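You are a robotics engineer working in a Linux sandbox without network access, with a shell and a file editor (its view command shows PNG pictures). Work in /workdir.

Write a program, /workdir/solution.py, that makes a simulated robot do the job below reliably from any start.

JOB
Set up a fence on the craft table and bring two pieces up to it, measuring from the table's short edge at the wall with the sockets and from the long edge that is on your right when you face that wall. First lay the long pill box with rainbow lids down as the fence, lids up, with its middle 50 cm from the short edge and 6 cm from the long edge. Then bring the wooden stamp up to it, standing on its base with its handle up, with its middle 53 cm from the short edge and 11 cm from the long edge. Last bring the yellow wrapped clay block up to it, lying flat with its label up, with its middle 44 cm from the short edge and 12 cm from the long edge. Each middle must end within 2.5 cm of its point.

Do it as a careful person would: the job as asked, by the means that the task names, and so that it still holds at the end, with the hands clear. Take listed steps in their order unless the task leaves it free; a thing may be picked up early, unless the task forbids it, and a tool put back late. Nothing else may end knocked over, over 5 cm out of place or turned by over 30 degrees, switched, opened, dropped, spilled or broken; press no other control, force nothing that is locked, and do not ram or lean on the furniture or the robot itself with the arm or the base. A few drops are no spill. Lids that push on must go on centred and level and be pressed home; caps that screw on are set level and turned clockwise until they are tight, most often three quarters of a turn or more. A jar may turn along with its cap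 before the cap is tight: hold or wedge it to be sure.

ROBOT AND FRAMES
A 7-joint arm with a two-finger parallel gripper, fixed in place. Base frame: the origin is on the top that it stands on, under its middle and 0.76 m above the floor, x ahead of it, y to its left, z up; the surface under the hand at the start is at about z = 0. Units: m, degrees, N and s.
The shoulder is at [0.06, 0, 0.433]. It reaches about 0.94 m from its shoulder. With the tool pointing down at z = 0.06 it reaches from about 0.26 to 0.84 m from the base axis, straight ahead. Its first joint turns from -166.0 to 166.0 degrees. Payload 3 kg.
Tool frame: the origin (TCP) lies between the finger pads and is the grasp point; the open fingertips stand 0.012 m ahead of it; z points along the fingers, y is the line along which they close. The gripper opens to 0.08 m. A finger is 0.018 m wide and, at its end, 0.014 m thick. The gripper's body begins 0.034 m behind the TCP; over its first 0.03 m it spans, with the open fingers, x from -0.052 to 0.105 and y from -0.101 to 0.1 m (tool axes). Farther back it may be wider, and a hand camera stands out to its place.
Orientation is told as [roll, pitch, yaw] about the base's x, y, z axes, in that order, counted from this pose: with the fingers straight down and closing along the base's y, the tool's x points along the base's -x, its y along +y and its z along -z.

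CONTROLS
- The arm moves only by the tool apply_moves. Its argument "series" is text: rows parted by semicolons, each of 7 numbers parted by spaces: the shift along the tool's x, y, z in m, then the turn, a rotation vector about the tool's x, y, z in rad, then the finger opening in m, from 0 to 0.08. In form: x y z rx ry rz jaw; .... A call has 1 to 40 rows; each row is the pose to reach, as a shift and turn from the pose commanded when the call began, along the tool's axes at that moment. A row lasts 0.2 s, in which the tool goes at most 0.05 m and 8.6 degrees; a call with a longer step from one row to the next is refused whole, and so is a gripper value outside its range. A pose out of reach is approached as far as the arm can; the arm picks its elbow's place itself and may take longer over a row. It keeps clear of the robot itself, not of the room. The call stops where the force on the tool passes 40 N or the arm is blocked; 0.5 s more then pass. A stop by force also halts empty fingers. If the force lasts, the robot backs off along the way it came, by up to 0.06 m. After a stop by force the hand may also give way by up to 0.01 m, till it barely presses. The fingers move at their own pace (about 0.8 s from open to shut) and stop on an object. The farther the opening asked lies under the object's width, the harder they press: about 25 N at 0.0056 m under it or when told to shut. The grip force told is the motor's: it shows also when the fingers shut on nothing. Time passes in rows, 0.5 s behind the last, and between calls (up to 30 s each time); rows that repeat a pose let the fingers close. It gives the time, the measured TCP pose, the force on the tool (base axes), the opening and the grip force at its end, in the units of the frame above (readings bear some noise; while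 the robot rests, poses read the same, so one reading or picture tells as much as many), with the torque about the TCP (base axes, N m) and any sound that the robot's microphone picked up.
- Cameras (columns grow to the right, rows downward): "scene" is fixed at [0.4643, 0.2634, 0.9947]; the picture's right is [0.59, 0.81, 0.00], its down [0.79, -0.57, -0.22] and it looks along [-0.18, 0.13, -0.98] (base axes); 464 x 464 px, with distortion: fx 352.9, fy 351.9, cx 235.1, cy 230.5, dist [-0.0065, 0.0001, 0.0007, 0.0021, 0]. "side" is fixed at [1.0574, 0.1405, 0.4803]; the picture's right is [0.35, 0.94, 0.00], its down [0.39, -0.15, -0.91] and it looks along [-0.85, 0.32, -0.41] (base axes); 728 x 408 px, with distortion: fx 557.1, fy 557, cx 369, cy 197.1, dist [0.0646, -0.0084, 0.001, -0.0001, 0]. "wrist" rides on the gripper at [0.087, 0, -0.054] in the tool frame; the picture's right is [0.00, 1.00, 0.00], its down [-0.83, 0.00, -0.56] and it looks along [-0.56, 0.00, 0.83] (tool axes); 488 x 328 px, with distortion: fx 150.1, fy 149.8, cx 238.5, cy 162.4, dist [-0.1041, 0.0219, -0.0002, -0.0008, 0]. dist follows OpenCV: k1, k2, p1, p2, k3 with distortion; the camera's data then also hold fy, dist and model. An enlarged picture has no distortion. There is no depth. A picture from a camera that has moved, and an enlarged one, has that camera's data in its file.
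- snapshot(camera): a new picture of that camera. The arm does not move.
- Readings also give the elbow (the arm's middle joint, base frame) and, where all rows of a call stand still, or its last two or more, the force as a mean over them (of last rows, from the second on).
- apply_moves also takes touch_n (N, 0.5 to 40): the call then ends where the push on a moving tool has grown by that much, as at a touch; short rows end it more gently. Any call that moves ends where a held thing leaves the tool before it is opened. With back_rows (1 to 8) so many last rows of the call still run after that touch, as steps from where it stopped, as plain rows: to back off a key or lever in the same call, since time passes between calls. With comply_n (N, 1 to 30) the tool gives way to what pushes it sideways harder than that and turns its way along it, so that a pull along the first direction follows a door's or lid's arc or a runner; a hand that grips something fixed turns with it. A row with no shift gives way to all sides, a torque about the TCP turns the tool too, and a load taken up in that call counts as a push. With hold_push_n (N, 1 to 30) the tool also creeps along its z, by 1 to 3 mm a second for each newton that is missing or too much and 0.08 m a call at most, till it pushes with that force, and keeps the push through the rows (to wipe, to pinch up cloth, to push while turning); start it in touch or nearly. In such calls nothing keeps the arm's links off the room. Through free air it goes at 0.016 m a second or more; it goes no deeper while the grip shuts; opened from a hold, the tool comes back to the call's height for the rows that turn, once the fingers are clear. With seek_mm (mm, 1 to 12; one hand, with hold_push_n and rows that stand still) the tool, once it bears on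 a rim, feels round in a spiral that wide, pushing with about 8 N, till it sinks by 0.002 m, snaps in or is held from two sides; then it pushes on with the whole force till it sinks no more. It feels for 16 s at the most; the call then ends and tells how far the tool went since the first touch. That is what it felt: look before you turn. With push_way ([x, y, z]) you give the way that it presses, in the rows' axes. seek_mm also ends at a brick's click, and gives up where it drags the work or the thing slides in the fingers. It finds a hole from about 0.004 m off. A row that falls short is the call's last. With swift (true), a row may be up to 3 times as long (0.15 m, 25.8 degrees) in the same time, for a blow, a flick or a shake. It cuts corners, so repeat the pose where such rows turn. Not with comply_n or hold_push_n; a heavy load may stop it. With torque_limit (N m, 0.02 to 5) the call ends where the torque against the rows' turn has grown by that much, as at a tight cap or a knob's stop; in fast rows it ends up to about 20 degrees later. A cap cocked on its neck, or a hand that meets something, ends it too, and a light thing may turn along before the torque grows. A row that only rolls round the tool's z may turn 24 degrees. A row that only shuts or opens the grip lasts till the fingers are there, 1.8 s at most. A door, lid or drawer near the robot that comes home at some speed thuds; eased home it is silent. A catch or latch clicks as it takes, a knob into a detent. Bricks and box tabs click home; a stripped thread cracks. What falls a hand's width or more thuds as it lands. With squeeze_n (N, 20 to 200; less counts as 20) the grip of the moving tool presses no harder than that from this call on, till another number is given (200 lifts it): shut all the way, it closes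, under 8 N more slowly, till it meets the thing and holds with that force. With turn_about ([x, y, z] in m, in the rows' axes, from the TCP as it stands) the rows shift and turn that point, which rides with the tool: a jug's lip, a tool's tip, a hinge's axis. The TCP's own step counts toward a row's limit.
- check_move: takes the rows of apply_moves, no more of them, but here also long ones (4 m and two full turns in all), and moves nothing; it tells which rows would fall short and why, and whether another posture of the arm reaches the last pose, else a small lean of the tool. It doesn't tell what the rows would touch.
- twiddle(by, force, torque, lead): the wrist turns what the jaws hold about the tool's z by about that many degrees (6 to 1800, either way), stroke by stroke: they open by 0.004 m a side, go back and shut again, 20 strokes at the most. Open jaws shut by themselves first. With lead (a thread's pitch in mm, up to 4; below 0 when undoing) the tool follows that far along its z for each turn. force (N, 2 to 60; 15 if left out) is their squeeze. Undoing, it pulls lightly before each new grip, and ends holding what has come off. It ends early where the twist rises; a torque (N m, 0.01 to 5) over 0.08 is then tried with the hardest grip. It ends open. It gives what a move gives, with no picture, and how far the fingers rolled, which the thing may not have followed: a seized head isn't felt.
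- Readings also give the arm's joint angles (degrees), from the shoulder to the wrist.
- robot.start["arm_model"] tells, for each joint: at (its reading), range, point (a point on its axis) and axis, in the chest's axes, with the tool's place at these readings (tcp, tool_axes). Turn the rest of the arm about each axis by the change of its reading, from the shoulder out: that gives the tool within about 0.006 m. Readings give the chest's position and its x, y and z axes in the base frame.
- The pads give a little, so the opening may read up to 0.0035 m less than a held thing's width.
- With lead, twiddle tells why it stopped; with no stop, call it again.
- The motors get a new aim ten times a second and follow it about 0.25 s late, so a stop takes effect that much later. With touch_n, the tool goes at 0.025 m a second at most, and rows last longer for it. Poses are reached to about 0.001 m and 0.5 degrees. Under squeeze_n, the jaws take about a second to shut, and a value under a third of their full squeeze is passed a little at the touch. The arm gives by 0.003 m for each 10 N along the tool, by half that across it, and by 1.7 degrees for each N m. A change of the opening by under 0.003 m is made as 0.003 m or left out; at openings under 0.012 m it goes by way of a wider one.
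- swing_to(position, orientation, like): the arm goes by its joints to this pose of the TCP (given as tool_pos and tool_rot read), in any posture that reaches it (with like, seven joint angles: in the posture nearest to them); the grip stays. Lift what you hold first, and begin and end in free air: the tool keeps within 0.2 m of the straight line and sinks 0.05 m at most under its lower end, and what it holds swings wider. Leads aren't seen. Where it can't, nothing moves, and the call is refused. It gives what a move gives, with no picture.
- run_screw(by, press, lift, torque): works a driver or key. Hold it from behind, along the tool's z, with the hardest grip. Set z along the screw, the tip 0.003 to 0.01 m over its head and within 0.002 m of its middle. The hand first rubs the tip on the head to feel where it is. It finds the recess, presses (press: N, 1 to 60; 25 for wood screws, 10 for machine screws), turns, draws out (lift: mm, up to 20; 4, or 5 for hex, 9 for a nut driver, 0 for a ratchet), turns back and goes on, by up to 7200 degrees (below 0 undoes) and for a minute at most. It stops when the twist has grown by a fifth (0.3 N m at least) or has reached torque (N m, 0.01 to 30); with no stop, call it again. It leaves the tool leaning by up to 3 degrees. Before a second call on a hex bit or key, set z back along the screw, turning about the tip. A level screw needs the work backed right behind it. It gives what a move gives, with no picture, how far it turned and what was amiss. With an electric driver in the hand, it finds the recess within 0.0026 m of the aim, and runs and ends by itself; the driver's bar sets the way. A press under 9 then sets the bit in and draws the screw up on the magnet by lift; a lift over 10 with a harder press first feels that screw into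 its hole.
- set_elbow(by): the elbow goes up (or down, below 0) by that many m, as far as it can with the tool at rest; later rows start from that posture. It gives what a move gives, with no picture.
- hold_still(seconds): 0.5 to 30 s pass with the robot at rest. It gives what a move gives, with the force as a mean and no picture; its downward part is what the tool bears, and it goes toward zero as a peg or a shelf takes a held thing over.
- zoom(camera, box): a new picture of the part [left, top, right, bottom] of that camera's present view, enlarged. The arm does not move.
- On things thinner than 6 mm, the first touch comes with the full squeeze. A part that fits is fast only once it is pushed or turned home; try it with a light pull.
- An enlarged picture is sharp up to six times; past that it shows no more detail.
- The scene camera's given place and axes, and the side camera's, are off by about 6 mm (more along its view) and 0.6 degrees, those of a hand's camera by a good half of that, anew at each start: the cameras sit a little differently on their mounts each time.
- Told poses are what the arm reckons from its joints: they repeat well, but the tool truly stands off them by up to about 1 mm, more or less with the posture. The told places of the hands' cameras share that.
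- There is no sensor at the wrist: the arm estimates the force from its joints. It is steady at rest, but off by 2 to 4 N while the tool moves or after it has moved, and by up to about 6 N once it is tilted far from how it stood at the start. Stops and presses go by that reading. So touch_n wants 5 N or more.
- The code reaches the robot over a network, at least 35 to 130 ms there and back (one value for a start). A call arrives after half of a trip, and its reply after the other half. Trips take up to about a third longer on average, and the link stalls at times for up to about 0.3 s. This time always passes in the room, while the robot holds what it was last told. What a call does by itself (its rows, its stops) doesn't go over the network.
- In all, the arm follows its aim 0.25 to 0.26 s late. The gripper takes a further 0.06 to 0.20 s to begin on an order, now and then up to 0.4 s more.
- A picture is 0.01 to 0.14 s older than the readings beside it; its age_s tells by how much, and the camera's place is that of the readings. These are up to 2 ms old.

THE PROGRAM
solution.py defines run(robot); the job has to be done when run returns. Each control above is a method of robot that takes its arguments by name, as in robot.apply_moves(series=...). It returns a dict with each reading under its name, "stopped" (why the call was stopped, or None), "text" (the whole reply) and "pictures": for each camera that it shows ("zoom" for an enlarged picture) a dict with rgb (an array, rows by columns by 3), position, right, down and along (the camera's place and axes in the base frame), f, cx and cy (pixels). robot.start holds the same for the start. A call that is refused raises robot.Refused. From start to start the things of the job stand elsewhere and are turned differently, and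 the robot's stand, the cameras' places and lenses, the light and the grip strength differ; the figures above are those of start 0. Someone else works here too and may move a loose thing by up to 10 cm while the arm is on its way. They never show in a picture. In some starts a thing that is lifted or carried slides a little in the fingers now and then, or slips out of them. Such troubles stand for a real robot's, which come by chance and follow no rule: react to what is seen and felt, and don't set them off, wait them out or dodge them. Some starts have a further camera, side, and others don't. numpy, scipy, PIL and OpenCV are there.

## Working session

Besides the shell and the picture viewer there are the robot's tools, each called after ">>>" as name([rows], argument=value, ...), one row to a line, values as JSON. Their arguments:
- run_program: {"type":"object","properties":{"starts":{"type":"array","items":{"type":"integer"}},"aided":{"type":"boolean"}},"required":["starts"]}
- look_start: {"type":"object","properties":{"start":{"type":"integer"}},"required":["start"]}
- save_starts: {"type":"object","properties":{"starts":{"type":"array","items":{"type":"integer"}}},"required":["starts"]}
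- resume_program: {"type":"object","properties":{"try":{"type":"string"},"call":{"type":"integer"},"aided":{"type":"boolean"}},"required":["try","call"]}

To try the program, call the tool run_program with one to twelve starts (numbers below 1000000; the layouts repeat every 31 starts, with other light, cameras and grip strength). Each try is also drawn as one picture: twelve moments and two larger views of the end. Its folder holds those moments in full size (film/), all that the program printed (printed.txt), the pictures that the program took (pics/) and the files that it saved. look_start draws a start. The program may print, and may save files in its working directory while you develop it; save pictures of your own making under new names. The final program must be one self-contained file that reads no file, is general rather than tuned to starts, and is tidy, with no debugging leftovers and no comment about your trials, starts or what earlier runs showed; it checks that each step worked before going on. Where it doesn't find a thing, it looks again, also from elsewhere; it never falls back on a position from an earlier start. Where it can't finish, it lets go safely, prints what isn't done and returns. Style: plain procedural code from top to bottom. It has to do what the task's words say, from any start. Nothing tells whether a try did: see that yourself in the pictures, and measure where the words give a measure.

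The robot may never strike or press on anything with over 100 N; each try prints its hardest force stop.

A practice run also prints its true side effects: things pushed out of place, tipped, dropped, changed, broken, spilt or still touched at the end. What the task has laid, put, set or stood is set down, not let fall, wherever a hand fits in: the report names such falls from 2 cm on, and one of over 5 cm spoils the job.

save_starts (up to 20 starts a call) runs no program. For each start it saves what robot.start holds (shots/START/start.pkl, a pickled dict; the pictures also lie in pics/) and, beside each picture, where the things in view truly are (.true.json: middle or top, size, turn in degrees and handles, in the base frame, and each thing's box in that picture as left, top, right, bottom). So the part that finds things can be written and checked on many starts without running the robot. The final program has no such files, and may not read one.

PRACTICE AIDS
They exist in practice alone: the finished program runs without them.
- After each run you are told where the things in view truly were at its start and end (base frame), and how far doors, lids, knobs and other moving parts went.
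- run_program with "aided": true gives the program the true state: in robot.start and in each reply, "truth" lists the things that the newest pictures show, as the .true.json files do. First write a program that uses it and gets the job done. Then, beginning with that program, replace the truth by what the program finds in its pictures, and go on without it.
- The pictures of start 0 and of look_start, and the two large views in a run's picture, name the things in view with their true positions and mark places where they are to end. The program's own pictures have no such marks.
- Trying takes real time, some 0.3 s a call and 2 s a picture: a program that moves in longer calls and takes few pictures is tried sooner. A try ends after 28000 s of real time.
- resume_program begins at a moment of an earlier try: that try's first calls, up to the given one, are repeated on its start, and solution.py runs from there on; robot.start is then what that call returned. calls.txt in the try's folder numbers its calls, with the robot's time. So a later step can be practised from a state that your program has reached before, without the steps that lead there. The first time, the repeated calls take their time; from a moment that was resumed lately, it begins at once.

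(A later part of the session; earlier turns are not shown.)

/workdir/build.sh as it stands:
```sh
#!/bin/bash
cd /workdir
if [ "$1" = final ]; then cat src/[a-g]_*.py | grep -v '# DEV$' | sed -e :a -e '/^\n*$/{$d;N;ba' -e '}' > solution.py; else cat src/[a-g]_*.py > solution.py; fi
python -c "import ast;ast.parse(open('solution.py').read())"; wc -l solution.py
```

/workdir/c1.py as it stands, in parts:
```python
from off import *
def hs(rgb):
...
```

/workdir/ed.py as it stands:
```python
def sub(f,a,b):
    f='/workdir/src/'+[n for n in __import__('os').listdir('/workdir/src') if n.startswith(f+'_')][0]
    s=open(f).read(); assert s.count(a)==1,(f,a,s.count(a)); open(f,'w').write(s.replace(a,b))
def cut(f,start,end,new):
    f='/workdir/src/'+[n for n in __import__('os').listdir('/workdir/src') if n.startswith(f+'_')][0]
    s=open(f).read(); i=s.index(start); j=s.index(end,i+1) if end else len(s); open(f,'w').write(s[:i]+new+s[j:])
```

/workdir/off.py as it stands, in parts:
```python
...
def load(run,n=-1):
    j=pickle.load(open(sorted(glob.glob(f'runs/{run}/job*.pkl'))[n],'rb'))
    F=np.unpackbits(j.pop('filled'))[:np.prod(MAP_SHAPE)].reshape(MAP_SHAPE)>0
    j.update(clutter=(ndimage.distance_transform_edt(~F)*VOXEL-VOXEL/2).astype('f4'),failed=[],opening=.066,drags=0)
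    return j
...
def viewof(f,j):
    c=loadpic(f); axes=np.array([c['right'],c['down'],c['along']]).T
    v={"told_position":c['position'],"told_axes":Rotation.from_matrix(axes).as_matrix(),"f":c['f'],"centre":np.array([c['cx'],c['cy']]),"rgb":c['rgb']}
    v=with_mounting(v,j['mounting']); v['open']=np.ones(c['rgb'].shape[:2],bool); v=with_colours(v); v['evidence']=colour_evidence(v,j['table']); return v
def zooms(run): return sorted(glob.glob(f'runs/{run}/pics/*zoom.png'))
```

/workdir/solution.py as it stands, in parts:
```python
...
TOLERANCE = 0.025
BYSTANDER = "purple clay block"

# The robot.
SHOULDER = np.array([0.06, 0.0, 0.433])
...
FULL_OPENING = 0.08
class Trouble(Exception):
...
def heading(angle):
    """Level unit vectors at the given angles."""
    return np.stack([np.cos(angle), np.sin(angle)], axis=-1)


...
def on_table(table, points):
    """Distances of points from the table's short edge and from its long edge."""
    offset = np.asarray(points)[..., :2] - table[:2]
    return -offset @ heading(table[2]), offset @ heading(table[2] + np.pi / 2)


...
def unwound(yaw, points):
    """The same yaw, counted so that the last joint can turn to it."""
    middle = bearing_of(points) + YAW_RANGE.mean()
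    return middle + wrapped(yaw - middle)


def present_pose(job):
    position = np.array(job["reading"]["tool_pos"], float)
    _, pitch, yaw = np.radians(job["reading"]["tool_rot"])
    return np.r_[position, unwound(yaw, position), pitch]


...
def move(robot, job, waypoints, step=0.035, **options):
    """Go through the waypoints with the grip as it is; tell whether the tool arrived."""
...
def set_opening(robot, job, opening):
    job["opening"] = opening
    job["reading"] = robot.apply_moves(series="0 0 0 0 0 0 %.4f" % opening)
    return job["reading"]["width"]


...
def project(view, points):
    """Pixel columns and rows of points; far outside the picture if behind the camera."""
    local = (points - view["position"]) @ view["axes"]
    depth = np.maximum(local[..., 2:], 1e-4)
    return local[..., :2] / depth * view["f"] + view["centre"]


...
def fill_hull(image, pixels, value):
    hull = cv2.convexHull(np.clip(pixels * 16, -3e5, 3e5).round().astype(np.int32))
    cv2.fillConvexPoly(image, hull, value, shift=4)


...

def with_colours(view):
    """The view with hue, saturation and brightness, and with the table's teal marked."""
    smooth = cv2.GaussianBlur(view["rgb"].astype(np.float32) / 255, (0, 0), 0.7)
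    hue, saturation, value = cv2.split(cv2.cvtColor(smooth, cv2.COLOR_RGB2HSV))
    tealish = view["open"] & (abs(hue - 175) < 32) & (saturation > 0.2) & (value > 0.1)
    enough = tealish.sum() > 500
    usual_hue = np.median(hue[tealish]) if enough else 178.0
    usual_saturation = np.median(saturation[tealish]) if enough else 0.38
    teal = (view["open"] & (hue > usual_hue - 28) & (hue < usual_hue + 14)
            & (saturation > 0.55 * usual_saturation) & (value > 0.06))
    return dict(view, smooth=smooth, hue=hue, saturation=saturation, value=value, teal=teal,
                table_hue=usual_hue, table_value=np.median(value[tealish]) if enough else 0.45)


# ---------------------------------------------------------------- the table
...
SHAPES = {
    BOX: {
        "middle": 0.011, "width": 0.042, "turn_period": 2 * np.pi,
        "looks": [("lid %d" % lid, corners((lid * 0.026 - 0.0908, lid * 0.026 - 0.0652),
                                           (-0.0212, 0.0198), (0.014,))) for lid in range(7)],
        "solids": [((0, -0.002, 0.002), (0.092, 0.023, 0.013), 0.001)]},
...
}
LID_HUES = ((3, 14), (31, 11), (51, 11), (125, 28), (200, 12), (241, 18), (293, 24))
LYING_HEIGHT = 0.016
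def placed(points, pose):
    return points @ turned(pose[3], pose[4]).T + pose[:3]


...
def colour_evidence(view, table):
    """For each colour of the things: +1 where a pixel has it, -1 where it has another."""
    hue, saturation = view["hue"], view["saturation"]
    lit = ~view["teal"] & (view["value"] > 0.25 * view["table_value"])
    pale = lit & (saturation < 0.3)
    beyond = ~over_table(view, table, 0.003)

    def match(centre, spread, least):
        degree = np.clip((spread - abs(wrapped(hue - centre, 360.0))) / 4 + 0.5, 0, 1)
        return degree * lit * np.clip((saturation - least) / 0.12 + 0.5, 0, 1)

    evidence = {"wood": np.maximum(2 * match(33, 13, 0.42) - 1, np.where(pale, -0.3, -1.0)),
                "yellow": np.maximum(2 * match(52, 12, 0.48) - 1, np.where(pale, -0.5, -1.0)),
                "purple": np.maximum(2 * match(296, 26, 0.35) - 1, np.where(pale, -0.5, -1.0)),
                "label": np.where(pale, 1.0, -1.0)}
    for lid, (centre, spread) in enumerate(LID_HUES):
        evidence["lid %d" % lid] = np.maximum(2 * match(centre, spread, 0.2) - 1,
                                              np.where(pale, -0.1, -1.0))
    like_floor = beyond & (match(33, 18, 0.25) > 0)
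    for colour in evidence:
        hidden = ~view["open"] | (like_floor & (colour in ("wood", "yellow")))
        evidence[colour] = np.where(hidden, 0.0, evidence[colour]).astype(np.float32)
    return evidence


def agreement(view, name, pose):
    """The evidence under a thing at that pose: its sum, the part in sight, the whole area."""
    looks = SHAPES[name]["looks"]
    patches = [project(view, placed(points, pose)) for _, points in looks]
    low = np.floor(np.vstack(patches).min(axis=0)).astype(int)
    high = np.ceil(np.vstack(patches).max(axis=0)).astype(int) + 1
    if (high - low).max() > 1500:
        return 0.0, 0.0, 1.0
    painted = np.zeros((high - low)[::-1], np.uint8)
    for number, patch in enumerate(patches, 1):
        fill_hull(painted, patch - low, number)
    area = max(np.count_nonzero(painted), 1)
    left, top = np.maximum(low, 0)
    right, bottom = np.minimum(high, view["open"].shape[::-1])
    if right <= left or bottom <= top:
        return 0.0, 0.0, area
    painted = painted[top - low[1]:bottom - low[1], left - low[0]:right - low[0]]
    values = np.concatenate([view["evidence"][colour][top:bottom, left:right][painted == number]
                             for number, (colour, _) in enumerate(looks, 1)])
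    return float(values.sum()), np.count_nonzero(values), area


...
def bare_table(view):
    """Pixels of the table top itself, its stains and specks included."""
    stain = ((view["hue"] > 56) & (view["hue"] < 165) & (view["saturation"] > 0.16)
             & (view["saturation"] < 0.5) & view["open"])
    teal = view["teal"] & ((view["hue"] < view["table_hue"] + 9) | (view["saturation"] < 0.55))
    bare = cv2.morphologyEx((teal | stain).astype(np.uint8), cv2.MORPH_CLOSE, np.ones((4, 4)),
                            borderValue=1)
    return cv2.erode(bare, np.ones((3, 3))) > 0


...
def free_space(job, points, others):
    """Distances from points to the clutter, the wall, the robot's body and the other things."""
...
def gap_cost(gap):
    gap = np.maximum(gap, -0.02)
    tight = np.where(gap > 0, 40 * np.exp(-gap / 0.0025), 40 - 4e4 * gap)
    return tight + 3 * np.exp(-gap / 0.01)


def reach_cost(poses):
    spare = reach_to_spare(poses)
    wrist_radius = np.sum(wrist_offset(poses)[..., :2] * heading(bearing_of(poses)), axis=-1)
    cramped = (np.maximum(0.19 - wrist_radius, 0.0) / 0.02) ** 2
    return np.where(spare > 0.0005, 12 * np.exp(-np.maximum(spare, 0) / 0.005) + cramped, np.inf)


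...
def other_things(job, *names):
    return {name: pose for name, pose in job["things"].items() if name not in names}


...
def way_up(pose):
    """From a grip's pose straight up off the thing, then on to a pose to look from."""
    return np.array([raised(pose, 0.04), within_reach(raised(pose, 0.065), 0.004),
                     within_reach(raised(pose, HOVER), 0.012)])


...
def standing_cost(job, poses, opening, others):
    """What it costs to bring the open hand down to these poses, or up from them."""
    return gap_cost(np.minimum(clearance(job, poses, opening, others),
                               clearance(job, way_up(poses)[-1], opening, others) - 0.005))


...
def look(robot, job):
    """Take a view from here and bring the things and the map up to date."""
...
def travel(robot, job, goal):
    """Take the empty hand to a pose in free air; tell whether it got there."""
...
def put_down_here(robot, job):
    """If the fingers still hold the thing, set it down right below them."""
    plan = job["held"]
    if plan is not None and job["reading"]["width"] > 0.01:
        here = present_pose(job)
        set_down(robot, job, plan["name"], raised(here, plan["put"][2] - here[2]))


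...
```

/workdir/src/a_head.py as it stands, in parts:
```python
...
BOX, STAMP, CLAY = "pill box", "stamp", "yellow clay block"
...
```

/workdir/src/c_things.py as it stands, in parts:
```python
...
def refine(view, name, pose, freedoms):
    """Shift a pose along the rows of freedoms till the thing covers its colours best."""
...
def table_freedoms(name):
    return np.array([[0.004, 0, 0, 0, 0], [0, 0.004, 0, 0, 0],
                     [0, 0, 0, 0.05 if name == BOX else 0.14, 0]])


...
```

```bash
cd /workdir && cat > e1.py <<'E'
from ed import *
cut('a','def with_colours(view):',None,'''def with_colours(view):
    """The view with its colour cast taken out, and with the table's teal marked."""
    smooth = cv2.GaussianBlur(view["rgb"].astype(np.float32) / 255, (0, 0), 0.7)
    hue, saturation, value = cv2.split(cv2.cvtColor(smooth, cv2.COLOR_RGB2HSV))
    tealish = view["open"] & (abs(hue - 175) < 35) & (saturation > 0.16) & (value > 0.1)
    red, green, blue = np.median(smooth[tealish], axis=0) if tealish.sum() > 500 else TEAL
    smooth *= np.float32([blue / green, 1.0, green / blue])
    hue, saturation, value = cv2.split(cv2.cvtColor(smooth, cv2.COLOR_RGB2HSV))
    table_saturation = 1 - red * blue / green ** 2
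    teal = (view["open"] & (hue > 152) & (hue < 194) & (saturation > 0.55 * table_saturation)
            & (value > 0.06))
    return dict(view, smooth=smooth, hue=hue, saturation=saturation, value=value, teal=teal,
                table_value=green)
''')
sub('a','''BYSTANDER = "purple clay block"
''','''BYSTANDER = "purple clay block"
TEAL = (0.29, 0.45, 0.45)       # the table top in white light: as green as it is blue
''')
sub('d','(view["hue"] < view["table_hue"] + 9)','(view["hue"] < 189)')
sub('c','LID_HUES = ((3, 14), (31, 11), (51, 11), (125, 28), (200, 12), (241, 18), (293, 24))','LID_HUES = ((2, 14), (32, 11), (52, 11), (125, 28), (202, 12), (242, 18), (295, 28))')
sub('c','match(33, 13, 0.42)','match(34, 12, 0.42)')
sub('c','match(296, 26, 0.35)','match(299, 28, 0.35)')
cut('c','    looks = SHAPES[name]["looks"]\n    patches','    area = max(','''    looks = [(colour, project(view, placed(points, pose)))
             for colour, points in SHAPES[name]["looks"]]
    looks = [(colour, patch) for colour, patch in looks if abs(patch - view["centre"]).max() < 900]
    if not looks:
        return 0.0, 0.0, 1.0
    outline = np.vstack([patch for _, patch in looks])
    low = np.floor(outline.min(axis=0)).astype(int)
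    high = np.ceil(outline.max(axis=0)).astype(int) + 1
    painted = np.zeros((high - low)[::-1], np.uint8)
    for number, (_, patch) in enumerate(looks, 1):
        fill_hull(painted, patch - low, number)
''')
E
python e1.py; grep -n table_hue src/[a-g]*; ./build.sh; cat > c3.py <<'E'
from off import *
for run in ('014_start8','014_start4','014_start9','014_start11','008_start19','008_start7'):
    j=load(run,0); o={}
    for f in zooms(run)[1:10]:
        v=viewof(f,j)
        for n,p in j['things'].items():
            t,s,a=agreement(v,n,p)
            if s>.9*a: o.setdefault(n,[]).append(t/s)
    print(run,v['rgb'].shape,{n[:6]:np.round(np.median(x),2) for n,x in o.items()})
E
python c3.py; cp runs/014_start8/solution.py /tmp/old.py; sed 's#^for f in sorted(glob.glob(.src.*#exec(open("/tmp/old.py").read())#' off.py > /tmp/off_old.py; sed 's/from off import/from off_old import/' c3.py > /tmp/c3o.py; PYTHONPATH=/tmp:/workdir python /tmp/c3o.py
```

```text
1423 solution.py
014_start8 (327, 488, 3) {'pill b': np.float64(0.78), 'stamp': np.float64(0.59), 'yellow': np.float64(0.54), 'purple': np.float64(0.63)}
014_start4 (327, 488, 3) {'pill b': np.float64(0.74), 'stamp': np.float64(0.64), 'yellow': np.float64(0.58), 'purple': np.float64(0.63)}
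014_start9 (327, 488, 3) {'stamp': np.float64(0.5), 'yellow': np.float64(0.55), 'pill b': np.float64(0.74), 'purple': np.float64(0.59)}
014_start11 (327, 488, 3) {'stamp': np.float64(0.72), 'yellow': np.float64(0.61), 'purple': np.float64(0.61), 'pill b': np.float64(0.7)}
008_start19 (327, 488, 3) {'yellow': np.float64(0.67), 'pill b': np.float64(0.73), 'purple': np.float64(0.59)}
008_start7 (327, 488, 3) {'yellow': np.float64(0.57), 'stamp': np.float64(0.37), 'pill b': np.float64(0.67), 'purple': np.float64(0.44)}Traceback (most recent call last):
  File "/tmp/c3o.py", line 1, in <module>
    from off_old import *
  File "/tmp/off_old.py", line 1, in <module>
    from dev import *
  File "/workdir/dev.py", line 1, in <module>
    import json,glob,pickle,numpy as np,cv2
ModuleNotFoundError: No module named 'cv2'
```

```bash
cd /workdir && cat > c3.py <<'E'
from off import *
for run in ('014_start8','014_start4','014_start9','014_start11','008_start19','008_start7','007_start2'):
    j=load(run,0); o={}
    for f in zooms(run)[1:10]:
        v=viewof(f,j)
        for n,p in j['things'].items():
            r=refine(v,n,p,table_freedoms(n))
            if r['in_sight']>.9: o.setdefault(n,[]).append(r['fit'])
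    print(run,{n[:4]:' '.join('%d'%(100*y) for y in sorted(x)) for n,x in sorted(o.items())})
E
python c3.py; echo; sed 's/from off import/from off_old import/' c3.py > /tmp/c3o.py; PYTHONPATH=/tmp:/workdir:$PYTHONPATH python /tmp/c3o.py
```

```text
014_start8 {'pill': '68 76 80 80 81', 'purp': '39 64 67 70', 'stam': '43 44 58 68 70', 'yell': '25 44 52 60 65 70 72'}
014_start4 {'pill': '65 75 76 76 77 77 79', 'purp': '13 56 65 66 70', 'stam': '44 67 72 78', 'yell': '41 57 61 61 66 74 77'}
014_start9 {'pill': '62 74 74 76', 'purp': '19 60 61 64', 'stam': '41 48 50 56 59 67 74', 'yell': '43 52 55 59 64 65 67'}
014_start11 {'pill': '63 76', 'purp': '30 41 62 64 65', 'stam': '75 87', 'yell': '50 54 64 69 70 83'}
008_start19 {'pill': '20 73 73 79 80', 'purp': '20 63 64 67', 'yell': '51 68 69 70 71 76 79'}
008_start7 {'pill': '63 63 67 70 77', 'purp': '20 51 62', 'stam': '3 23 31 49 59 60', 'yell': '56 58 58 60 62 64 74 79'}
007_start2 {'pill': '69 72 77 78 79', 'purp': '2 35 58 63 68', 'stam': '49 60 66 70 80', 'yell': '56 58 62 68 71 73 74 78'}

014_start8 {'pill': '58 74 75 75 80', 'purp': '40 62 65 69', 'stam': '51 53 70 74 79', 'yell': '18 45 53 61 69 72 72'}
014_start4 {'pill': '62 65 74 76 76 77 77', 'purp': '18 61 66 66 71', 'stam': '49 72 73 80', 'yell': '47 60 63 65 68 74 78'}
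014_start9 {'pill': '62 72 73 78', 'purp': '19 54 61 67', 'stam': '54 63 66 70 74 80 80', 'yell': '54 55 60 63 65 69 70'}
014_start11 {'pill': '55 63', 'purp': '23 38 56 56 58', 'stam': '73 86', 'yell': '46 52 63 68 70 83'}
008_start19 {'pill': '12 46 50 64 72', 'purp': '19 57 58 62', 'yell': '48 67 67 67 69 77 78'}
008_start7 {'pill': '62 63 69 76 79', 'purp': '26 55 69', 'stam': '25 37 50 62 67 68', 'yell': '63 63 63 66 67 71 78 78'}
007_start2 {'pill': '67 70 77 77 79', 'purp': '5 40 60 60 69', 'stam': '54 63 72 73 85', 'yell': '53 57 58 64 72 72 74'}
```

```bash
cd /workdir && cat > c4.py <<'E'
from off import *
for run in ('014_start8','014_start4','014_start9','014_start11','014_start5','008_start19','008_start7','007_start2'):
    j=load(run,0); o={}
    for f in zooms(run)[1:10]:
        v=viewof(f,j)
        for n,c in ((STAMP,'wood'),(CLAY,'yellow')):
            r=refine(v,n,j['things'][n],table_freedoms(n))
            if r['in_sight']<.9 or r['fit']<.4: continue
            m=np.zeros(v['open'].shape,np.uint8)
            for cc,p in SHAPES[n]['looks']: fill_hull(m,project(v,placed(p,r['pose'])),int(cc==c))
            m=cv2.erode(m,np.ones((2,2)))>0
            o.setdefault(c,[]).append(np.c_[v['hue'][m],v['saturation'][m]*100])
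    print(run,' | '.join(c+' h%s s%s'%tuple(np.percentile(np.vstack(x),[5,25,50,75,90,95],axis=0).T.astype(int)) for c,x in o.items()))
E
python c4.py
```

```text
014_start8 wood h[30 32 33 36 42 66] s[17 48 58 64 69 73] | yellow h[44 46 47 48 53 58] s[22 51 65 73 78 80]
014_start4 wood h[31 33 34 36 46 97] s[21 54 64 71 76 79] | yellow h[43 46 47 50 55 61] s[28 54 71 80 84 85]
014_start9 wood h[ 35  36  38  41  56 100] s[22 47 57 66 72 76] | yellow h[49 50 51 55 66 87] s[22 54 71 79 85 89]
014_start11 wood h[31 32 33 35 38 50] s[33 66 75 81 85 86] | yellow h[44 47 48 50 53 59] s[29 65 77 84 90 93]
014_start5 wood h[ 31  33  34  38  56 144] s[17 50 58 65 72 78] | yellow h[45 47 48 51 57 67] s[29 55 70 81 86 88]
008_start19 yellow h[48 48 49 52 56 63] s[41 74 85 90 92 93]
008_start7 yellow h[50 51 52 55 64 76] s[30 60 77 86 90 92] | wood h[ 36  37  39  43  85 155] s[20 55 65 73 82 90]
007_start2 wood h[30 32 33 35 41 76] s[22 55 66 73 78 83] | yellow h[42 44 46 48 51 53] s[29 59 70 79 84 86]
```

```bash
cd /workdir && cat > e1.py <<'E'
from ed import *
sub('a','''    smooth *= np.float32([blue / green, 1.0, green / blue])
''','''    gains = np.float32([np.sqrt(blue / green), 1.0, green / blue])
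    smooth *= gains
''')
sub('a','table_saturation = 1 - red * blue / green ** 2','table_saturation = 1 - gains[0] * red / green')
sub('c','match(34, 12, 0.42)','match(34, 13, 0.4)')
E
python e1.py; ./build.sh; python c3.py
```

```text
1424 solution.py
014_start8 {'pill': '68 76 78 79 80', 'purp': '41 64 67 70', 'stam': '49 49 65 73 75', 'yell': '24 46 54 61 68 72 72'}
014_start4 {'pill': '65 74 75 75 77 77 79', 'purp': '15 57 66 66 71', 'stam': '49 71 74 80', 'yell': '43 58 62 63 66 74 77'}
014_start9 {'pill': '63 74 76 77', 'purp': '18 62 63 66', 'stam': '51 58 61 65 69 76 78', 'yell': '48 55 57 60 65 67 68'}
014_start11 {'pill': '67 77', 'purp': '29 40 60 62 62', 'stam': '76 87', 'yell': '48 53 63 69 72 83'}
008_start19 {'pill': '19 71 72 77 78', 'purp': '19 62 62 65', 'yell': '50 67 68 69 69 76 78'}
008_start7 {'pill': '65 66 71 74 79', 'purp': '22 52 66', 'stam': '22 36 47 60 65 67', 'yell': '58 61 61 64 65 69 77 80'}
007_start2 {'pill': '68 71 77 78 78', 'purp': '4 38 59 63 69', 'stam': '54 64 70 72 83', 'yell': '56 60 61 68 68 72 74 77'}
```

>>> run_program(starts=[12,13,14,15,16,17])

```text
start 12: the program ran to its end; ended at 144 s after 104 calls; force stops 0; side effects: none; picture: runs/015_start12/film.png
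truly, at the start (base frame, m): pill box middle [0.231, 0.434, 0.011], turned 45.0 degrees; rubber stamp middle [0.323, 0.299, 0.039], turned 135.0 degrees; wrapped clay block middle [0.499, 0.623, 0.008], turned 68.0 degrees; saturday lid middle [0.268, 0.47, 0.024], turned to -0.0 degrees (shut 0.0, open 125.0); sunday lid middle [0.286, 0.489, 0.024], turned to -0.0 degrees (shut 0.0, open 125.0); friday lid middle [0.25, 0.452, 0.024], turned to -0.0 degrees (shut 0.0, open 125.0); thursday lid middle [0.231, 0.433, 0.024], turned to -0.0 degrees (shut 0.0, open 125.0); wednesday lid middle [0.213, 0.415, 0.024], turned to -0.0 degrees (shut 0.0, open 125.0); tuesday lid middle [0.195, 0.397, 0.024], turned to -0.0 degrees (shut 0.0, open 125.0); monday lid middle [0.176, 0.378, 0.024], turned to -0.0 degrees (shut 0.0, open 125.0); glass eye middle [0.214, 0.521, 0.006], turned 45.0 degrees; glass eye middle [0.251, 0.551, 0.006], turned 85.0 degrees; glass eye middle [0.194, 0.529, 0.006], turned 125.0 degrees; glass eye middle [0.228, 0.571, 0.006], turned 165.0 degrees; finished eye tray middle [0.202, 0.562, 0.005], turned 45.0 degrees; glass eye middle [0.202, 0.579, 0.006], turned -115.0 degrees
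truly, at the end (base frame, m): pill box middle [0.475, 0.371, 0.011], turned 45.0 degrees; rubber stamp middle [0.412, 0.384, 0.039], turned 45.0 degrees; wrapped clay block middle [0.47, 0.46, 0.008], turned -59.0 degrees; tuesday lid middle [0.439, 0.333, 0.024], turned to -0.0 degrees (shut 0.0, open 125.0); wednesday lid middle [0.457, 0.352, 0.024], turned to -0.0 degrees (shut 0.0, open 125.0); monday lid middle [0.42, 0.315, 0.024], turned to -0.0 degrees (shut 0.0, open 125.0); thursday lid middle [0.475, 0.37, 0.024], turned to -0.0 degrees (shut 0.0, open 125.0); friday lid middle [0.494, 0.389, 0.024], turned to -0.0 degrees (shut 0.0, open 125.0); saturday lid middle [0.512, 0.407, 0.024], turned to -0.0 degrees (shut 0.0, open 125.0); sunday lid middle [0.53, 0.425, 0.024], turned to -0.0 degrees (shut 0.0, open 125.0); glass eye middle [0.251, 0.551, 0.006], turned 85.0 degrees; glass eye middle [0.214, 0.521, 0.006], turned 45.0 degrees; glass eye middle [0.194, 0.529, 0.006], turned 125.0 degrees; glass eye middle [0.228, 0.571, 0.006], turned 165.0 degrees; finished eye tray middle [0.202, 0.562, 0.005], turned 45.0 degrees; glass eye middle [0.202, 0.579, 0.006], turned -115.0 degrees
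truly, parts that move: saturday lid turns from 0 (shut) to 125 (open) degrees: -0 at the start, -0 to -0 on the way, -0 at the end; sunday lid turns from 0 (shut) to 125 (open) degrees: -0 at the start, -0 to -0 on the way, -0 at the end; friday lid turns from 0 (shut) to 125 (open) degrees: -0 at the start, -0 to -0 on the way, -0 at the end; thursday lid turns from 0 (shut) to 125 (open) degrees: -0 at the start, -0 to -0 on the way, -0 at the end; wednesday lid turns from 0 (shut) to 125 (open) degrees: -0 at the start, -0 to -0 on the way, -0 at the end; tuesday lid turns from 0 (shut) to 125 (open) degrees: -0 at the start, -0 to -0 on the way, -0 at the end; monday lid turns from 0 (shut) to 125 (open) degrees: -0 at the start, -0 to -0 on the way, -0 at the end; mixer switch turns from -12 (shut) to 12 (open) degrees: -12 at the start, -12 to -12 on the way, -12 at the end
The pill box is 0.2 cm from its point.
The stamp is 0.6 cm from its point.
The yellow clay block is 0.3 cm from its point.

start 13: the program ran to its end; ended at 133 s after 92 calls; force stops 0; side effects: none; picture: runs/015_start13/film.png
truly, at the start (base frame, m): pill box middle [0.317, 0.2, 0.011], turned 45.0 degrees; craft table top [0.042, 0.24, 0.0], turned 45.0 degrees; rubber stamp middle [0.586, 0.501, 0.039], turned 135.0 degrees; wrapped clay block middle [0.379, 0.516, 0.008], turned 108.0 degrees; glass eye middle [0.25, 0.415, 0.006], turned 45.0 degrees; glass eye middle [0.229, 0.423, 0.006], turned 125.0 degrees; glass eye middle [0.286, 0.445, 0.006], turned 85.0 degrees; glass eye middle [0.264, 0.465, 0.006], turned 165.0 degrees; glass eye middle [0.212, 0.456, 0.006], turned -155.0 degrees; finished eye tray middle [0.237, 0.456, 0.005],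 turned 45.0 degrees; glass eye middle [0.237, 0.473, 0.006], turned -115.0 degrees; glass eye middle [0.201, 0.476, 0.006], turned -75.0 degrees; glass eye middle [0.217, 0.5, 0.006], turned -35.0 degrees; dial middle [0.297, 0.594, 0.048], turned to 0.0 degrees (shut 0.0, open 355.0); wrapped clay block middle [0.185, 0.298, 0.008], turned 45.0 degrees; clay offcut middle [0.127, 0.502, 0.002], turned 65.0 degrees
truly, at the end (base frame, m): pill box middle [0.508, 0.263, 0.011], turned 45.0 degrees; craft table top [0.042, 0.24, 0.0], turned 45.0 degrees; rubber stamp middle [0.449, 0.28, 0.039], turned 48.0 degrees; wrapped clay block middle [0.504, 0.356, 0.008], turned 119.0 degrees; tuesday lid middle [0.472, 0.225, 0.024], turned to -0.0 degrees (shut 0.0, open 125.0); wednesday lid middle [0.491, 0.244, 0.024], turned to -0.0 degrees (shut 0.0, open 125.0); monday lid middle [0.454, 0.207, 0.024], turned to -0.0 degrees (shut 0.0, open 125.0); thursday lid middle [0.509, 0.262, 0.024], turned to -0.0 degrees (shut 0.0, open 125.0); friday lid middle [0.527, 0.281, 0.024], turned to -0.0 degrees (shut 0.0, open 125.0); saturday lid middle [0.545, 0.299, 0.024], turned to -0.0 degrees (shut 0.0, open 125.0); sunday lid middle [0.564, 0.318, 0.024], turned to -0.0 degrees (shut 0.0, open 125.0); glass eye middle [0.286, 0.445, 0.006], turned 85.0 degrees; glass eye middle [0.25, 0.415, 0.006], turned 45.0 degrees; wrapped clay block middle [0.185, 0.298, 0.008], turned 45.0 degrees; glass eye middle [0.229, 0.423, 0.006], turned 125.0 degrees; glass eye middle [0.264, 0.465, 0.006], turned 165.0 degrees
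truly, parts that move: dial turns from 0 (shut) to 355 (open) degrees: 0 at the start, 0 to 0 on the way, 0 at the end; sunday lid turns from 0 (shut) to 125 (open) degrees: -0 at the start, -0 to -0 on the way, -0 at the end; saturday lid turns from 0 (shut) to 125 (open) degrees: -0 at the start, -0 to -0 on the way, -0 at the end; friday lid turns from 0 (shut) to 125 (open) degrees: -0 at the start, -0 to -0 on the way, -0 at the end; thursday lid turns from 0 (shut) to 125 (open) degrees: -0 at the start, -0 to -0 on the way, -0 at the end; wednesday lid turns from 0 (shut) to 125 (open) degrees: -0 at the start, -0 to -0 on the way, -0 at the end; tuesday lid turns from 0 (shut) to 125 (open) degrees: -0 at the start, -0 to -0 on the way, -0 at the end; monday lid turns from 0 (shut) to 125 (open) degrees: -0 at the start, -0 to -0 on the way, -0 at the end
 close stamp z 0.100 fit 0.73 sight 1.00 [ 1.   2.5  0.  -4.9  0. ]
 close stamp z 0.060 fit 0.72 sight 1.00 [0.5 3.  0.  2.1 0. ]
The pill box is 0.4 cm from its point.
The stamp is 0.2 cm from its point.
The yellow clay block is 0.6 cm from its point.

start 14: the program ran to its end; ended at 141 s after 92 calls; force stops 0; side effects: none; picture: runs/015_start14/film.png
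truly, at the start (base frame, m): pill box middle [0.262, 0.12, 0.011], turned 0.0 degrees; craft table top [0.35, 0.24, 0.0], turned 0.0 degrees; rubber stamp middle [0.636, 0.091, 0.039], turned 90.0 degrees; wrapped clay block middle [0.883, -0.049, 0.008], turned 85.0 degrees; sunday lid middle [0.34, 0.119, 0.024], turned to -0.0 degrees (shut 0.0, open 125.0)
truly, at the end (base frame, m): pill box middle [0.699, -0.072, 0.011], turned 0.0 degrees; craft table top [0.35, 0.24, 0.0], turned 0.0 degrees; rubber stamp middle [0.66, -0.022, 0.039], turned -1.0 degrees; wrapped clay block middle [0.756, -0.005, 0.008], turned -15.0 degrees; tuesday lid middle [0.647, -0.073, 0.024], turned to -0.0 degrees (shut 0.0, open 125.0); monday lid middle [0.621, -0.073, 0.024], turned to -0.0 degrees (shut 0.0, open 125.0); wednesday lid middle [0.673, -0.073, 0.024], turned to -0.0 degrees (shut 0.0, open 125.0); thursday lid middle [0.699, -0.073, 0.024], turned to -0.0 degrees (shut 0.0, open 125.0); friday lid middle [0.725, -0.073, 0.024], turned to -0.0 degrees (shut 0.0, open 125.0); saturday lid middle [0.751, -0.073, 0.024], turned to -0.0 degrees (shut 0.0, open 125.0); sunday lid middle [0.777, -0.073, 0.024], turned to -0.0 degrees (shut 0.0, open 125.0); glass eye middle [0.667, 0.212, 0.006], turned 40.0 degrees; glass eye middle [0.62, 0.217, 0.006], turned 0.0 degrees; glass eye middle [0.611, 0.237, 0.006], turned 80.0 degrees; glass eye middle [0.665, 0.243, 0.006], turned 120.0 degrees; finished eye tray middle [0.64, 0.255, 0.005], turned 0.0 degrees
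truly, parts that move: sunday lid turns from 0 (shut) to 125 (open) degrees: -0 at the start, -0 to -0 on the way, -0 at the end; saturday lid turns from 0 (shut) to 125 (open) degrees: -0 at the start, -0 to -0 on the way, -0 at the end; friday lid turns from 0 (shut) to 125 (open) degrees: -0 at the start, -0 to 3.2 on the way, -0 at the end; thursday lid turns from 0 (shut) to 125 (open) degrees: -0 at the start, -0 to -0 on the way, -0 at the end; wednesday lid turns from 0 (shut) to 125 (open) degrees: -0 at the start, -0 to -0 on the way, -0 at the end; tuesday lid turns from 0 (shut) to 125 (open) degrees: -0 at the start, -0 to -0 on the way, -0 at the end; mixer switch turns from -12 (shut) to 12 (open) degrees: -12 at the start, -12 to -12 on the way, -12 at the end; mixer cup slides from 0 (shut) to 4 (open) mm: -0 at the start, -0 to -0 on the way, -0 at the end
yellow F c9 from 0.313 0.081 off0.005 pit25 yaw 176>75 op 0.08 to 0.440 0.124 lift 0.025 3
The pill box is 0.3 cm from its point.
The stamp is 0.7 cm from its point.
The yellow clay block is 0.4 cm from its point.

start 15: the program ran to its end; ended at 131 s after 90 calls; force stops 0; side effects: none; picture: runs/015_start15/film.png
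truly, at the start (base frame, m): pill box middle [0.281, 0.279, 0.011], turned 45.0 degrees; craft table top [0.042, 0.311, 0.0], turned 45.0 degrees; rubber stamp middle [0.581, 0.626, 0.039], turned 135.0 degrees; wrapped clay block middle [0.52, 0.573, 0.008], turned -40.0 degrees; saturday lid middle [0.318, 0.315, 0.024], turned to -0.0 degrees (shut 0.0, open 125.0); friday lid middle [0.3, 0.297, 0.024], turned to -0.0 degrees (shut 0.0, open 125.0); sunday lid middle [0.337, 0.334, 0.024], turned to -0.0 degrees (shut 0.0, open 125.0); thursday lid middle [0.281, 0.279, 0.024], turned to -0.0 degrees (shut 0.0, open 125.0); wednesday lid middle [0.263, 0.26, 0.024], turned to -0.0 degrees (shut 0.0, open 125.0); tuesday lid middle [0.245, 0.242, 0.024], turned to -0.0 degrees (shut 0.0, open 125.0); monday lid middle [0.226, 0.223, 0.024], turned to -0.0 degrees (shut 0.0, open 125.0); wrapped clay block middle [0.177, 0.361, 0.008], turned 45.0 degrees; glass eye middle [0.25, 0.486, 0.006], turned 45.0 degrees; glass eye middle [0.229, 0.494, 0.006], turned 125.0 degrees; glass eye middle [0.286, 0.516, 0.006], turned 85.0 degrees; glass eye middle [0.264, 0.536, 0.006], turned 165.0 degrees
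truly, at the end (base frame, m): pill box middle [0.508, 0.335, 0.011], turned 45.0 degrees; craft table top [0.042, 0.311, 0.0], turned 45.0 degrees; rubber stamp middle [0.446, 0.351, 0.039], turned 46.0 degrees; wrapped clay block middle [0.501, 0.427, 0.008], turned -61.0 degrees; tuesday lid middle [0.472, 0.298, 0.024], turned to -0.0 degrees (shut 0.0, open 125.0); wednesday lid middle [0.49, 0.316, 0.024], turned to -0.0 degrees (shut 0.0, open 125.0); monday lid middle [0.454, 0.279, 0.024], turned to -0.0 degrees (shut 0.0, open 125.0); thursday lid middle [0.509, 0.335, 0.024], turned to -0.0 degrees (shut 0.0, open 125.0); friday lid middle [0.527, 0.353, 0.024], turned to -0.0 degrees (shut 0.0, open 125.0); saturday lid middle [0.545, 0.372, 0.024], turned to -0.0 degrees (shut 0.0, open 125.0); sunday lid middle [0.563, 0.39, 0.024], turned to -0.0 degrees (shut 0.0, open 125.0); glass eye middle [0.286, 0.516, 0.006], turned 85.0 degrees; glass eye middle [0.25, 0.486, 0.006], turned 45.0 degrees; wrapped clay block middle [0.177, 0.361, 0.008], turned 45.0 degrees; glass eye middle [0.229, 0.494, 0.006], turned 125.0 degrees; glass eye middle [0.264, 0.536, 0.006], turned 165.0 degrees
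truly, parts that move: saturday lid turns from 0 (shut) to 125 (open) degrees: -0 at the start, -0 to -0 on the way, -0 at the end; friday lid turns from 0 (shut) to 125 (open) degrees: -0 at the start, -0 to -0 on the way, -0 at the end; sunday lid turns from 0 (shut) to 125 (open) degrees: -0 at the start, -0 to -0 on the way, -0 at the end; thursday lid turns from 0 (shut) to 125 (open) degrees: -0 at the start, -0 to -0 on the way, -0 at the end; wednesday lid turns from 0 (shut) to 125 (open) degrees: -0 at the start, -0 to -0 on the way, -0 at the end; tuesday lid turns from 0 (shut) to 125 (open) degrees: -0 at the start, -0 to -0 on the way, -0 at the end; monday lid turns from 0 (shut) to 125 (open) degrees: -0 at the start, -0 to -0 on the way, -0 at the end; mixer switch turns from -12 (shut) to 12 (open) degrees: -12 at the start, -12 to -12 on the way, -12 at the end
stamp F c13 from 0.244 0.210 off0.000 pit30 yaw 134>45 op 0.07 to 0.533 0.110 lift 0.025 3
 close stamp z 0.100 fit 0.71 sight 1.00 [-1.  1.  0.  5.  0.]
The pill box is 0.4 cm from its point.
The stamp is 0.3 cm from its point.
The yellow clay block is 0.5 cm from its point.

start 16: the program ran to its end; ended at 179 s after 130 calls; force stops 0; side effects: none; picture: runs/015_start16/film.png
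truly, at the start (base frame, m): pill box middle [0.294, 0.065, 0.011], turned 0.0 degrees; craft table top [0.2, 0.19, 0.0], turned 0.0 degrees; rubber stamp middle [0.661, 0.159, 0.039], turned 90.0 degrees; wrapped clay block middle [0.781, -0.1, 0.008], turned 0.0 degrees; glass eye middle [0.517, 0.162, 0.006], turned 40.0 degrees; glass eye middle [0.47, 0.167, 0.006], turned 0.0 degrees; glass eye middle [0.515, 0.193, 0.006], turned 120.0 degrees; glass eye middle [0.461, 0.187, 0.006], turned 80.0 degrees; dial middle [0.63, 0.26, 0.048], turned to 0.0 degrees (shut 0.0, open 355.0); glass eye middle [0.502, 0.217, 0.006], turned -160.0 degrees; finished eye tray middle [0.49, 0.205, 0.005], turned 0.0 degrees; sunday lid middle [0.372, 0.064, 0.024], turned to -0.0 degrees (shut 0.0, open 125.0); glass eye middle [0.472, 0.222, 0.006], turned 160.0 degrees; glass eye middle [0.507, 0.25, 0.006], turned -80.0 degrees; glass eye middle [0.478, 0.244, 0.006], turned -120.0 degrees; saturday lid middle [0.346, 0.064, 0.024], turned to -0.0 degrees (shut 0.0, open 125.0)
truly, at the end (base frame, m): pill box middle [0.548, -0.124, 0.011], turned 1.0 degrees; craft table top [0.2, 0.19, 0.0], turned 0.0 degrees; rubber stamp middle [0.515, -0.069, 0.039], turned -1.0 degrees; wrapped clay block middle [0.608, -0.056, 0.008], turned -15.0 degrees; tuesday lid middle [0.496, -0.126, 0.024], turned to -0.0 degrees (shut 0.0, open 125.0); wednesday lid middle [0.522, -0.125, 0.024], turned to -0.0 degrees (shut 0.0, open 125.0); monday lid middle [0.47, -0.126, 0.024], turned to -0.0 degrees (shut 0.0, open 125.0); thursday lid middle [0.548, -0.125, 0.024], turned to -0.0 degrees (shut 0.0, open 125.0); friday lid middle [0.574, -0.125, 0.024], turned to -0.0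 degrees (shut 0.0, open 125.0); saturday lid middle [0.6, -0.125, 0.024], turned to -0.0 degrees (shut 0.0, open 125.0); sunday lid middle [0.626, -0.124, 0.024], turned to -0.0 degrees (shut 0.0, open 125.0); glass eye middle [0.517, 0.162, 0.006], turned 40.0 degrees; wrapped clay block middle [0.368, 0.13, 0.008], turned 0.0 degrees; glass eye middle [0.47, 0.167, 0.006], turned 0.0 degrees; glass eye middle [0.461, 0.187, 0.006], turned 80.0 degrees; glass eye middle [0.515, 0.193, 0.006], turned 120.0 degrees
truly, parts that move: dial turns from 0 (shut) to 355 (open) degrees: 0 at the start, 0 to 0 on the way, 0 at the end; sunday lid turns from 0 (shut) to 125 (open) degrees: -0 at the start, -0 to -0 on the way, -0 at the end; saturday lid turns from 0 (shut) to 125 (open) degrees: -0 at the start, -0 to -0 on the way, -0 at the end; friday lid turns from 0 (shut) to 125 (open) degrees: -0 at the start, -0 to -0 on the way, -0 at the end; thursday lid turns from 0 (shut) to 125 (open) degrees: -0 at the start, -0 to -0 on the way, -0 at the end; wednesday lid turns from 0 (shut) to 125 (open) degrees: -0 at the start, -0 to -0 on the way, -0 at the end; tuesday lid turns from 0 (shut) to 125 (open) degrees: -0 at the start, -0 to -0 on the way, -0 at the end; mixer switch turns from -12 (shut) to 12 (open) degrees: -12 at the start, -12 to -12 on the way, -12 at the end
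 move short [ 0.116  0.183  0.006  1.515 -0.007] stopped in row 4: the held thing left the tool; the commande [-23.2, 48.1, 31.8, 113.7, -47.5, 31.1, -67.5]
 carried False 0.0 [ 0.63   0.113  0.09   1.911 -0.007]
The stamp did not stay in the fingers all the way.
 after stamp [0.4123 0.3087] [-0.  0.] t 92.9
 move short [-0.     0.001  0.     0.006 -0.005] stopped in row 4: the held thing left the tool; the commande [3.6, 67.5, -11.7, 72.9, -7.0, 39.7, 93.3]
 carried False 0.021 [ 0.781 -0.094  0.042 -1.548 -0.267]
The yellow clay block did not stay in the fingers all the way.
 after yellow [0.2644 0.0793] [1. 0.] t 146.5
The pill box is 0.4 cm from its point.
The stamp is 0.2 cm from its point.
The yellow clay block is 0.3 cm from its point.

start 17: the program ran to its end; ended at 142 s after 96 calls; force stops 0; side effects: none; picture: runs/015_start17/film.png
truly, at the start (base frame, m): pill box middle [0.356, 0.201, 0.011], turned 45.0 degrees; craft table top [-0.028, 0.311, 0.0], turned 45.0 degrees; rubber stamp middle [0.478, 0.619, 0.039], turned 135.0 degrees; wrapped clay block middle [0.286, 0.607, 0.008], turned -77.0 degrees; saturday lid middle [0.393, 0.238, 0.024], turned to -0.0 degrees (shut 0.0, open 125.0); friday lid middle [0.375, 0.219, 0.024], turned to -0.0 degrees (shut 0.0, open 125.0); sunday lid middle [0.412, 0.256, 0.024], turned to -0.0 degrees (shut 0.0, open 125.0); thursday lid middle [0.356, 0.201, 0.024], turned to -0.0 degrees (shut 0.0, open 125.0); wednesday lid middle [0.338, 0.182, 0.024], turned to -0.0 degrees (shut 0.0, open 125.0); tuesday lid middle [0.32, 0.164, 0.024], turned to -0.0 degrees (shut 0.0, open 125.0); monday lid middle [0.301, 0.146, 0.024], turned to -0.0 degrees (shut 0.0, open 125.0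)
truly, at the end (base frame, m): pill box middle [0.44, 0.337, 0.011], turned 45.0 degrees; craft table top [-0.028, 0.311, 0.0], turned 45.0 degrees; rubber stamp middle [0.377, 0.352, 0.039], turned 49.0 degrees; wrapped clay block middle [0.437, 0.423, 0.008], turned 120.0 degrees; tuesday lid middle [0.403, 0.299, 0.024], turned to -0.0 degrees (shut 0.0, open 125.0); wednesday lid middle [0.422, 0.318, 0.024], turned to -0.0 degrees (shut 0.0, open 125.0); monday lid middle [0.385, 0.281, 0.024], turned to -0.0 degrees (shut 0.0, open 125.0); thursday lid middle [0.44, 0.336, 0.024], turned to -0.0 degrees (shut 0.0, open 125.0); friday lid middle [0.459, 0.354, 0.024], turned to -0.0 degrees (shut 0.0, open 125.0); saturday lid middle [0.477, 0.372, 0.024], turned to -0.0 degrees (shut 0.0, open 125.0); sunday lid middle [0.496, 0.391, 0.024], turned to -0.0 degrees (shut 0.0, open 125.0); glass eye middle [0.215, 0.516, 0.006], turned 85.0 degrees; glass eye middle [0.179, 0.486, 0.006], turned 45.0 degrees; wrapped clay block middle [0.115, 0.369, 0.008], turned 45.0 degrees; glass eye middle [0.158, 0.494, 0.006], turned 125.0 degrees; glass eye middle [0.193, 0.536, 0.006], turned 165.0 degrees
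truly, parts that move: saturday lid turns from 0 (shut) to 125 (open) degrees: -0 at the start, -0 to -0 on the way, -0 at the end; friday lid turns from 0 (shut) to 125 (open) degrees: -0 at the start, -0 to -0 on the way, -0 at the end; sunday lid turns from 0 (shut) to 125 (open) degrees: -0 at the start, -0 to -0 on the way, -0 at the end; thursday lid turns from 0 (shut) to 125 (open) degrees: -0 at the start, -0 to -0 on the way, -0 at the end; wednesday lid turns from 0 (shut) to 125 (open) degrees: -0 at the start, -0 to -0 on the way, -0 at the end; tuesday lid turns from 0 (shut) to 125 (open) degrees: -0 at the start, -0 to -0 on the way, -0 at the end; monday lid turns from 0 (shut) to 125 (open) degrees: -0 at the start, -0 to -0 on the way, -0 at the end; mixer switch turns from -12 (shut) to 12 (open) degrees: -12 at the start, -12 to -12 on the way, -12 at the end
 close stamp z 0.060 fit 0.77 sight 1.00 [0. 2. 0. 4. 0.]
yellow F c9 from 0.419 0.356 off-0.005 pit-25 yaw 59>-105 op 0.08 to 0.440 0.120 lift 0.025 2
The pill box is 0.4 cm from its point.
The stamp is 0.2 cm from its point.
The yellow clay block is 0.1 cm from its point.
```

```bash
cd /workdir && cat > e1.py <<'E'
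from ed import *
sub('g','''    plan = job["held"]
    if plan is not None and job["reading"]["width"] > 0.01:
        here = present_pose(job)
''','''    job["reading"] = robot.hold_still(seconds=0.8)
    if job["reading"]["width"] > 0.01:
        plan, here = job["held"], present_pose(job)
''')
E
python e1.py; cat > knock.py <<'E'


_survey = survey
def survey(robot, job):
    _survey(robot, job)
    p = job["things"][STAMP]
    opts = []
    for side in (0, np.pi):
        d = heading(p[3] + side)
        for yaw in np.radians(np.arange(0, 360, 30)):
            for pitch in (0, 0.3, 0.5):
                a = np.r_[p[:2] - 0.045 * d, 0.075, yaw, pitch]; a[3] = unwound(yaw, a)
                b = a + np.r_[0.07 * d, 0, 0, 0]
                land = np.c_[p[:2] + np.outer([0.05, 0.08, 0.1], d), [0.016] * 3]
                c = (reach_cost(np.array([a, b])).max() + standing_cost(job, np.array([a, b]), 0.0, other_things(job, STAMP)).max()
                     + gap_cost(free_space(job, land, other_things(job, STAMP)).min() - 0.03) + pitch + 100 * (on_table(job["table"], land)[1].min() < 0.04))
                opts.append((c, a, b))
    set_opening(robot, job, 0.0)
    for c, a, b in sorted(opts, key=lambda o: o[0])[:20]:
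        if travel(robot, job, way_up(a)[-1]):
            move(robot, job, [a, b], 0.012)
            move(robot, job, way_up(b))
            print("knocked", round(c))
            break
    set_opening(robot, job, FULL_OPENING)
    look(robot, job)
    print(job["things"].get(STAMP))
E
./build.sh; cat knock.py >> solution.py
```

```text
1424 solution.py
```

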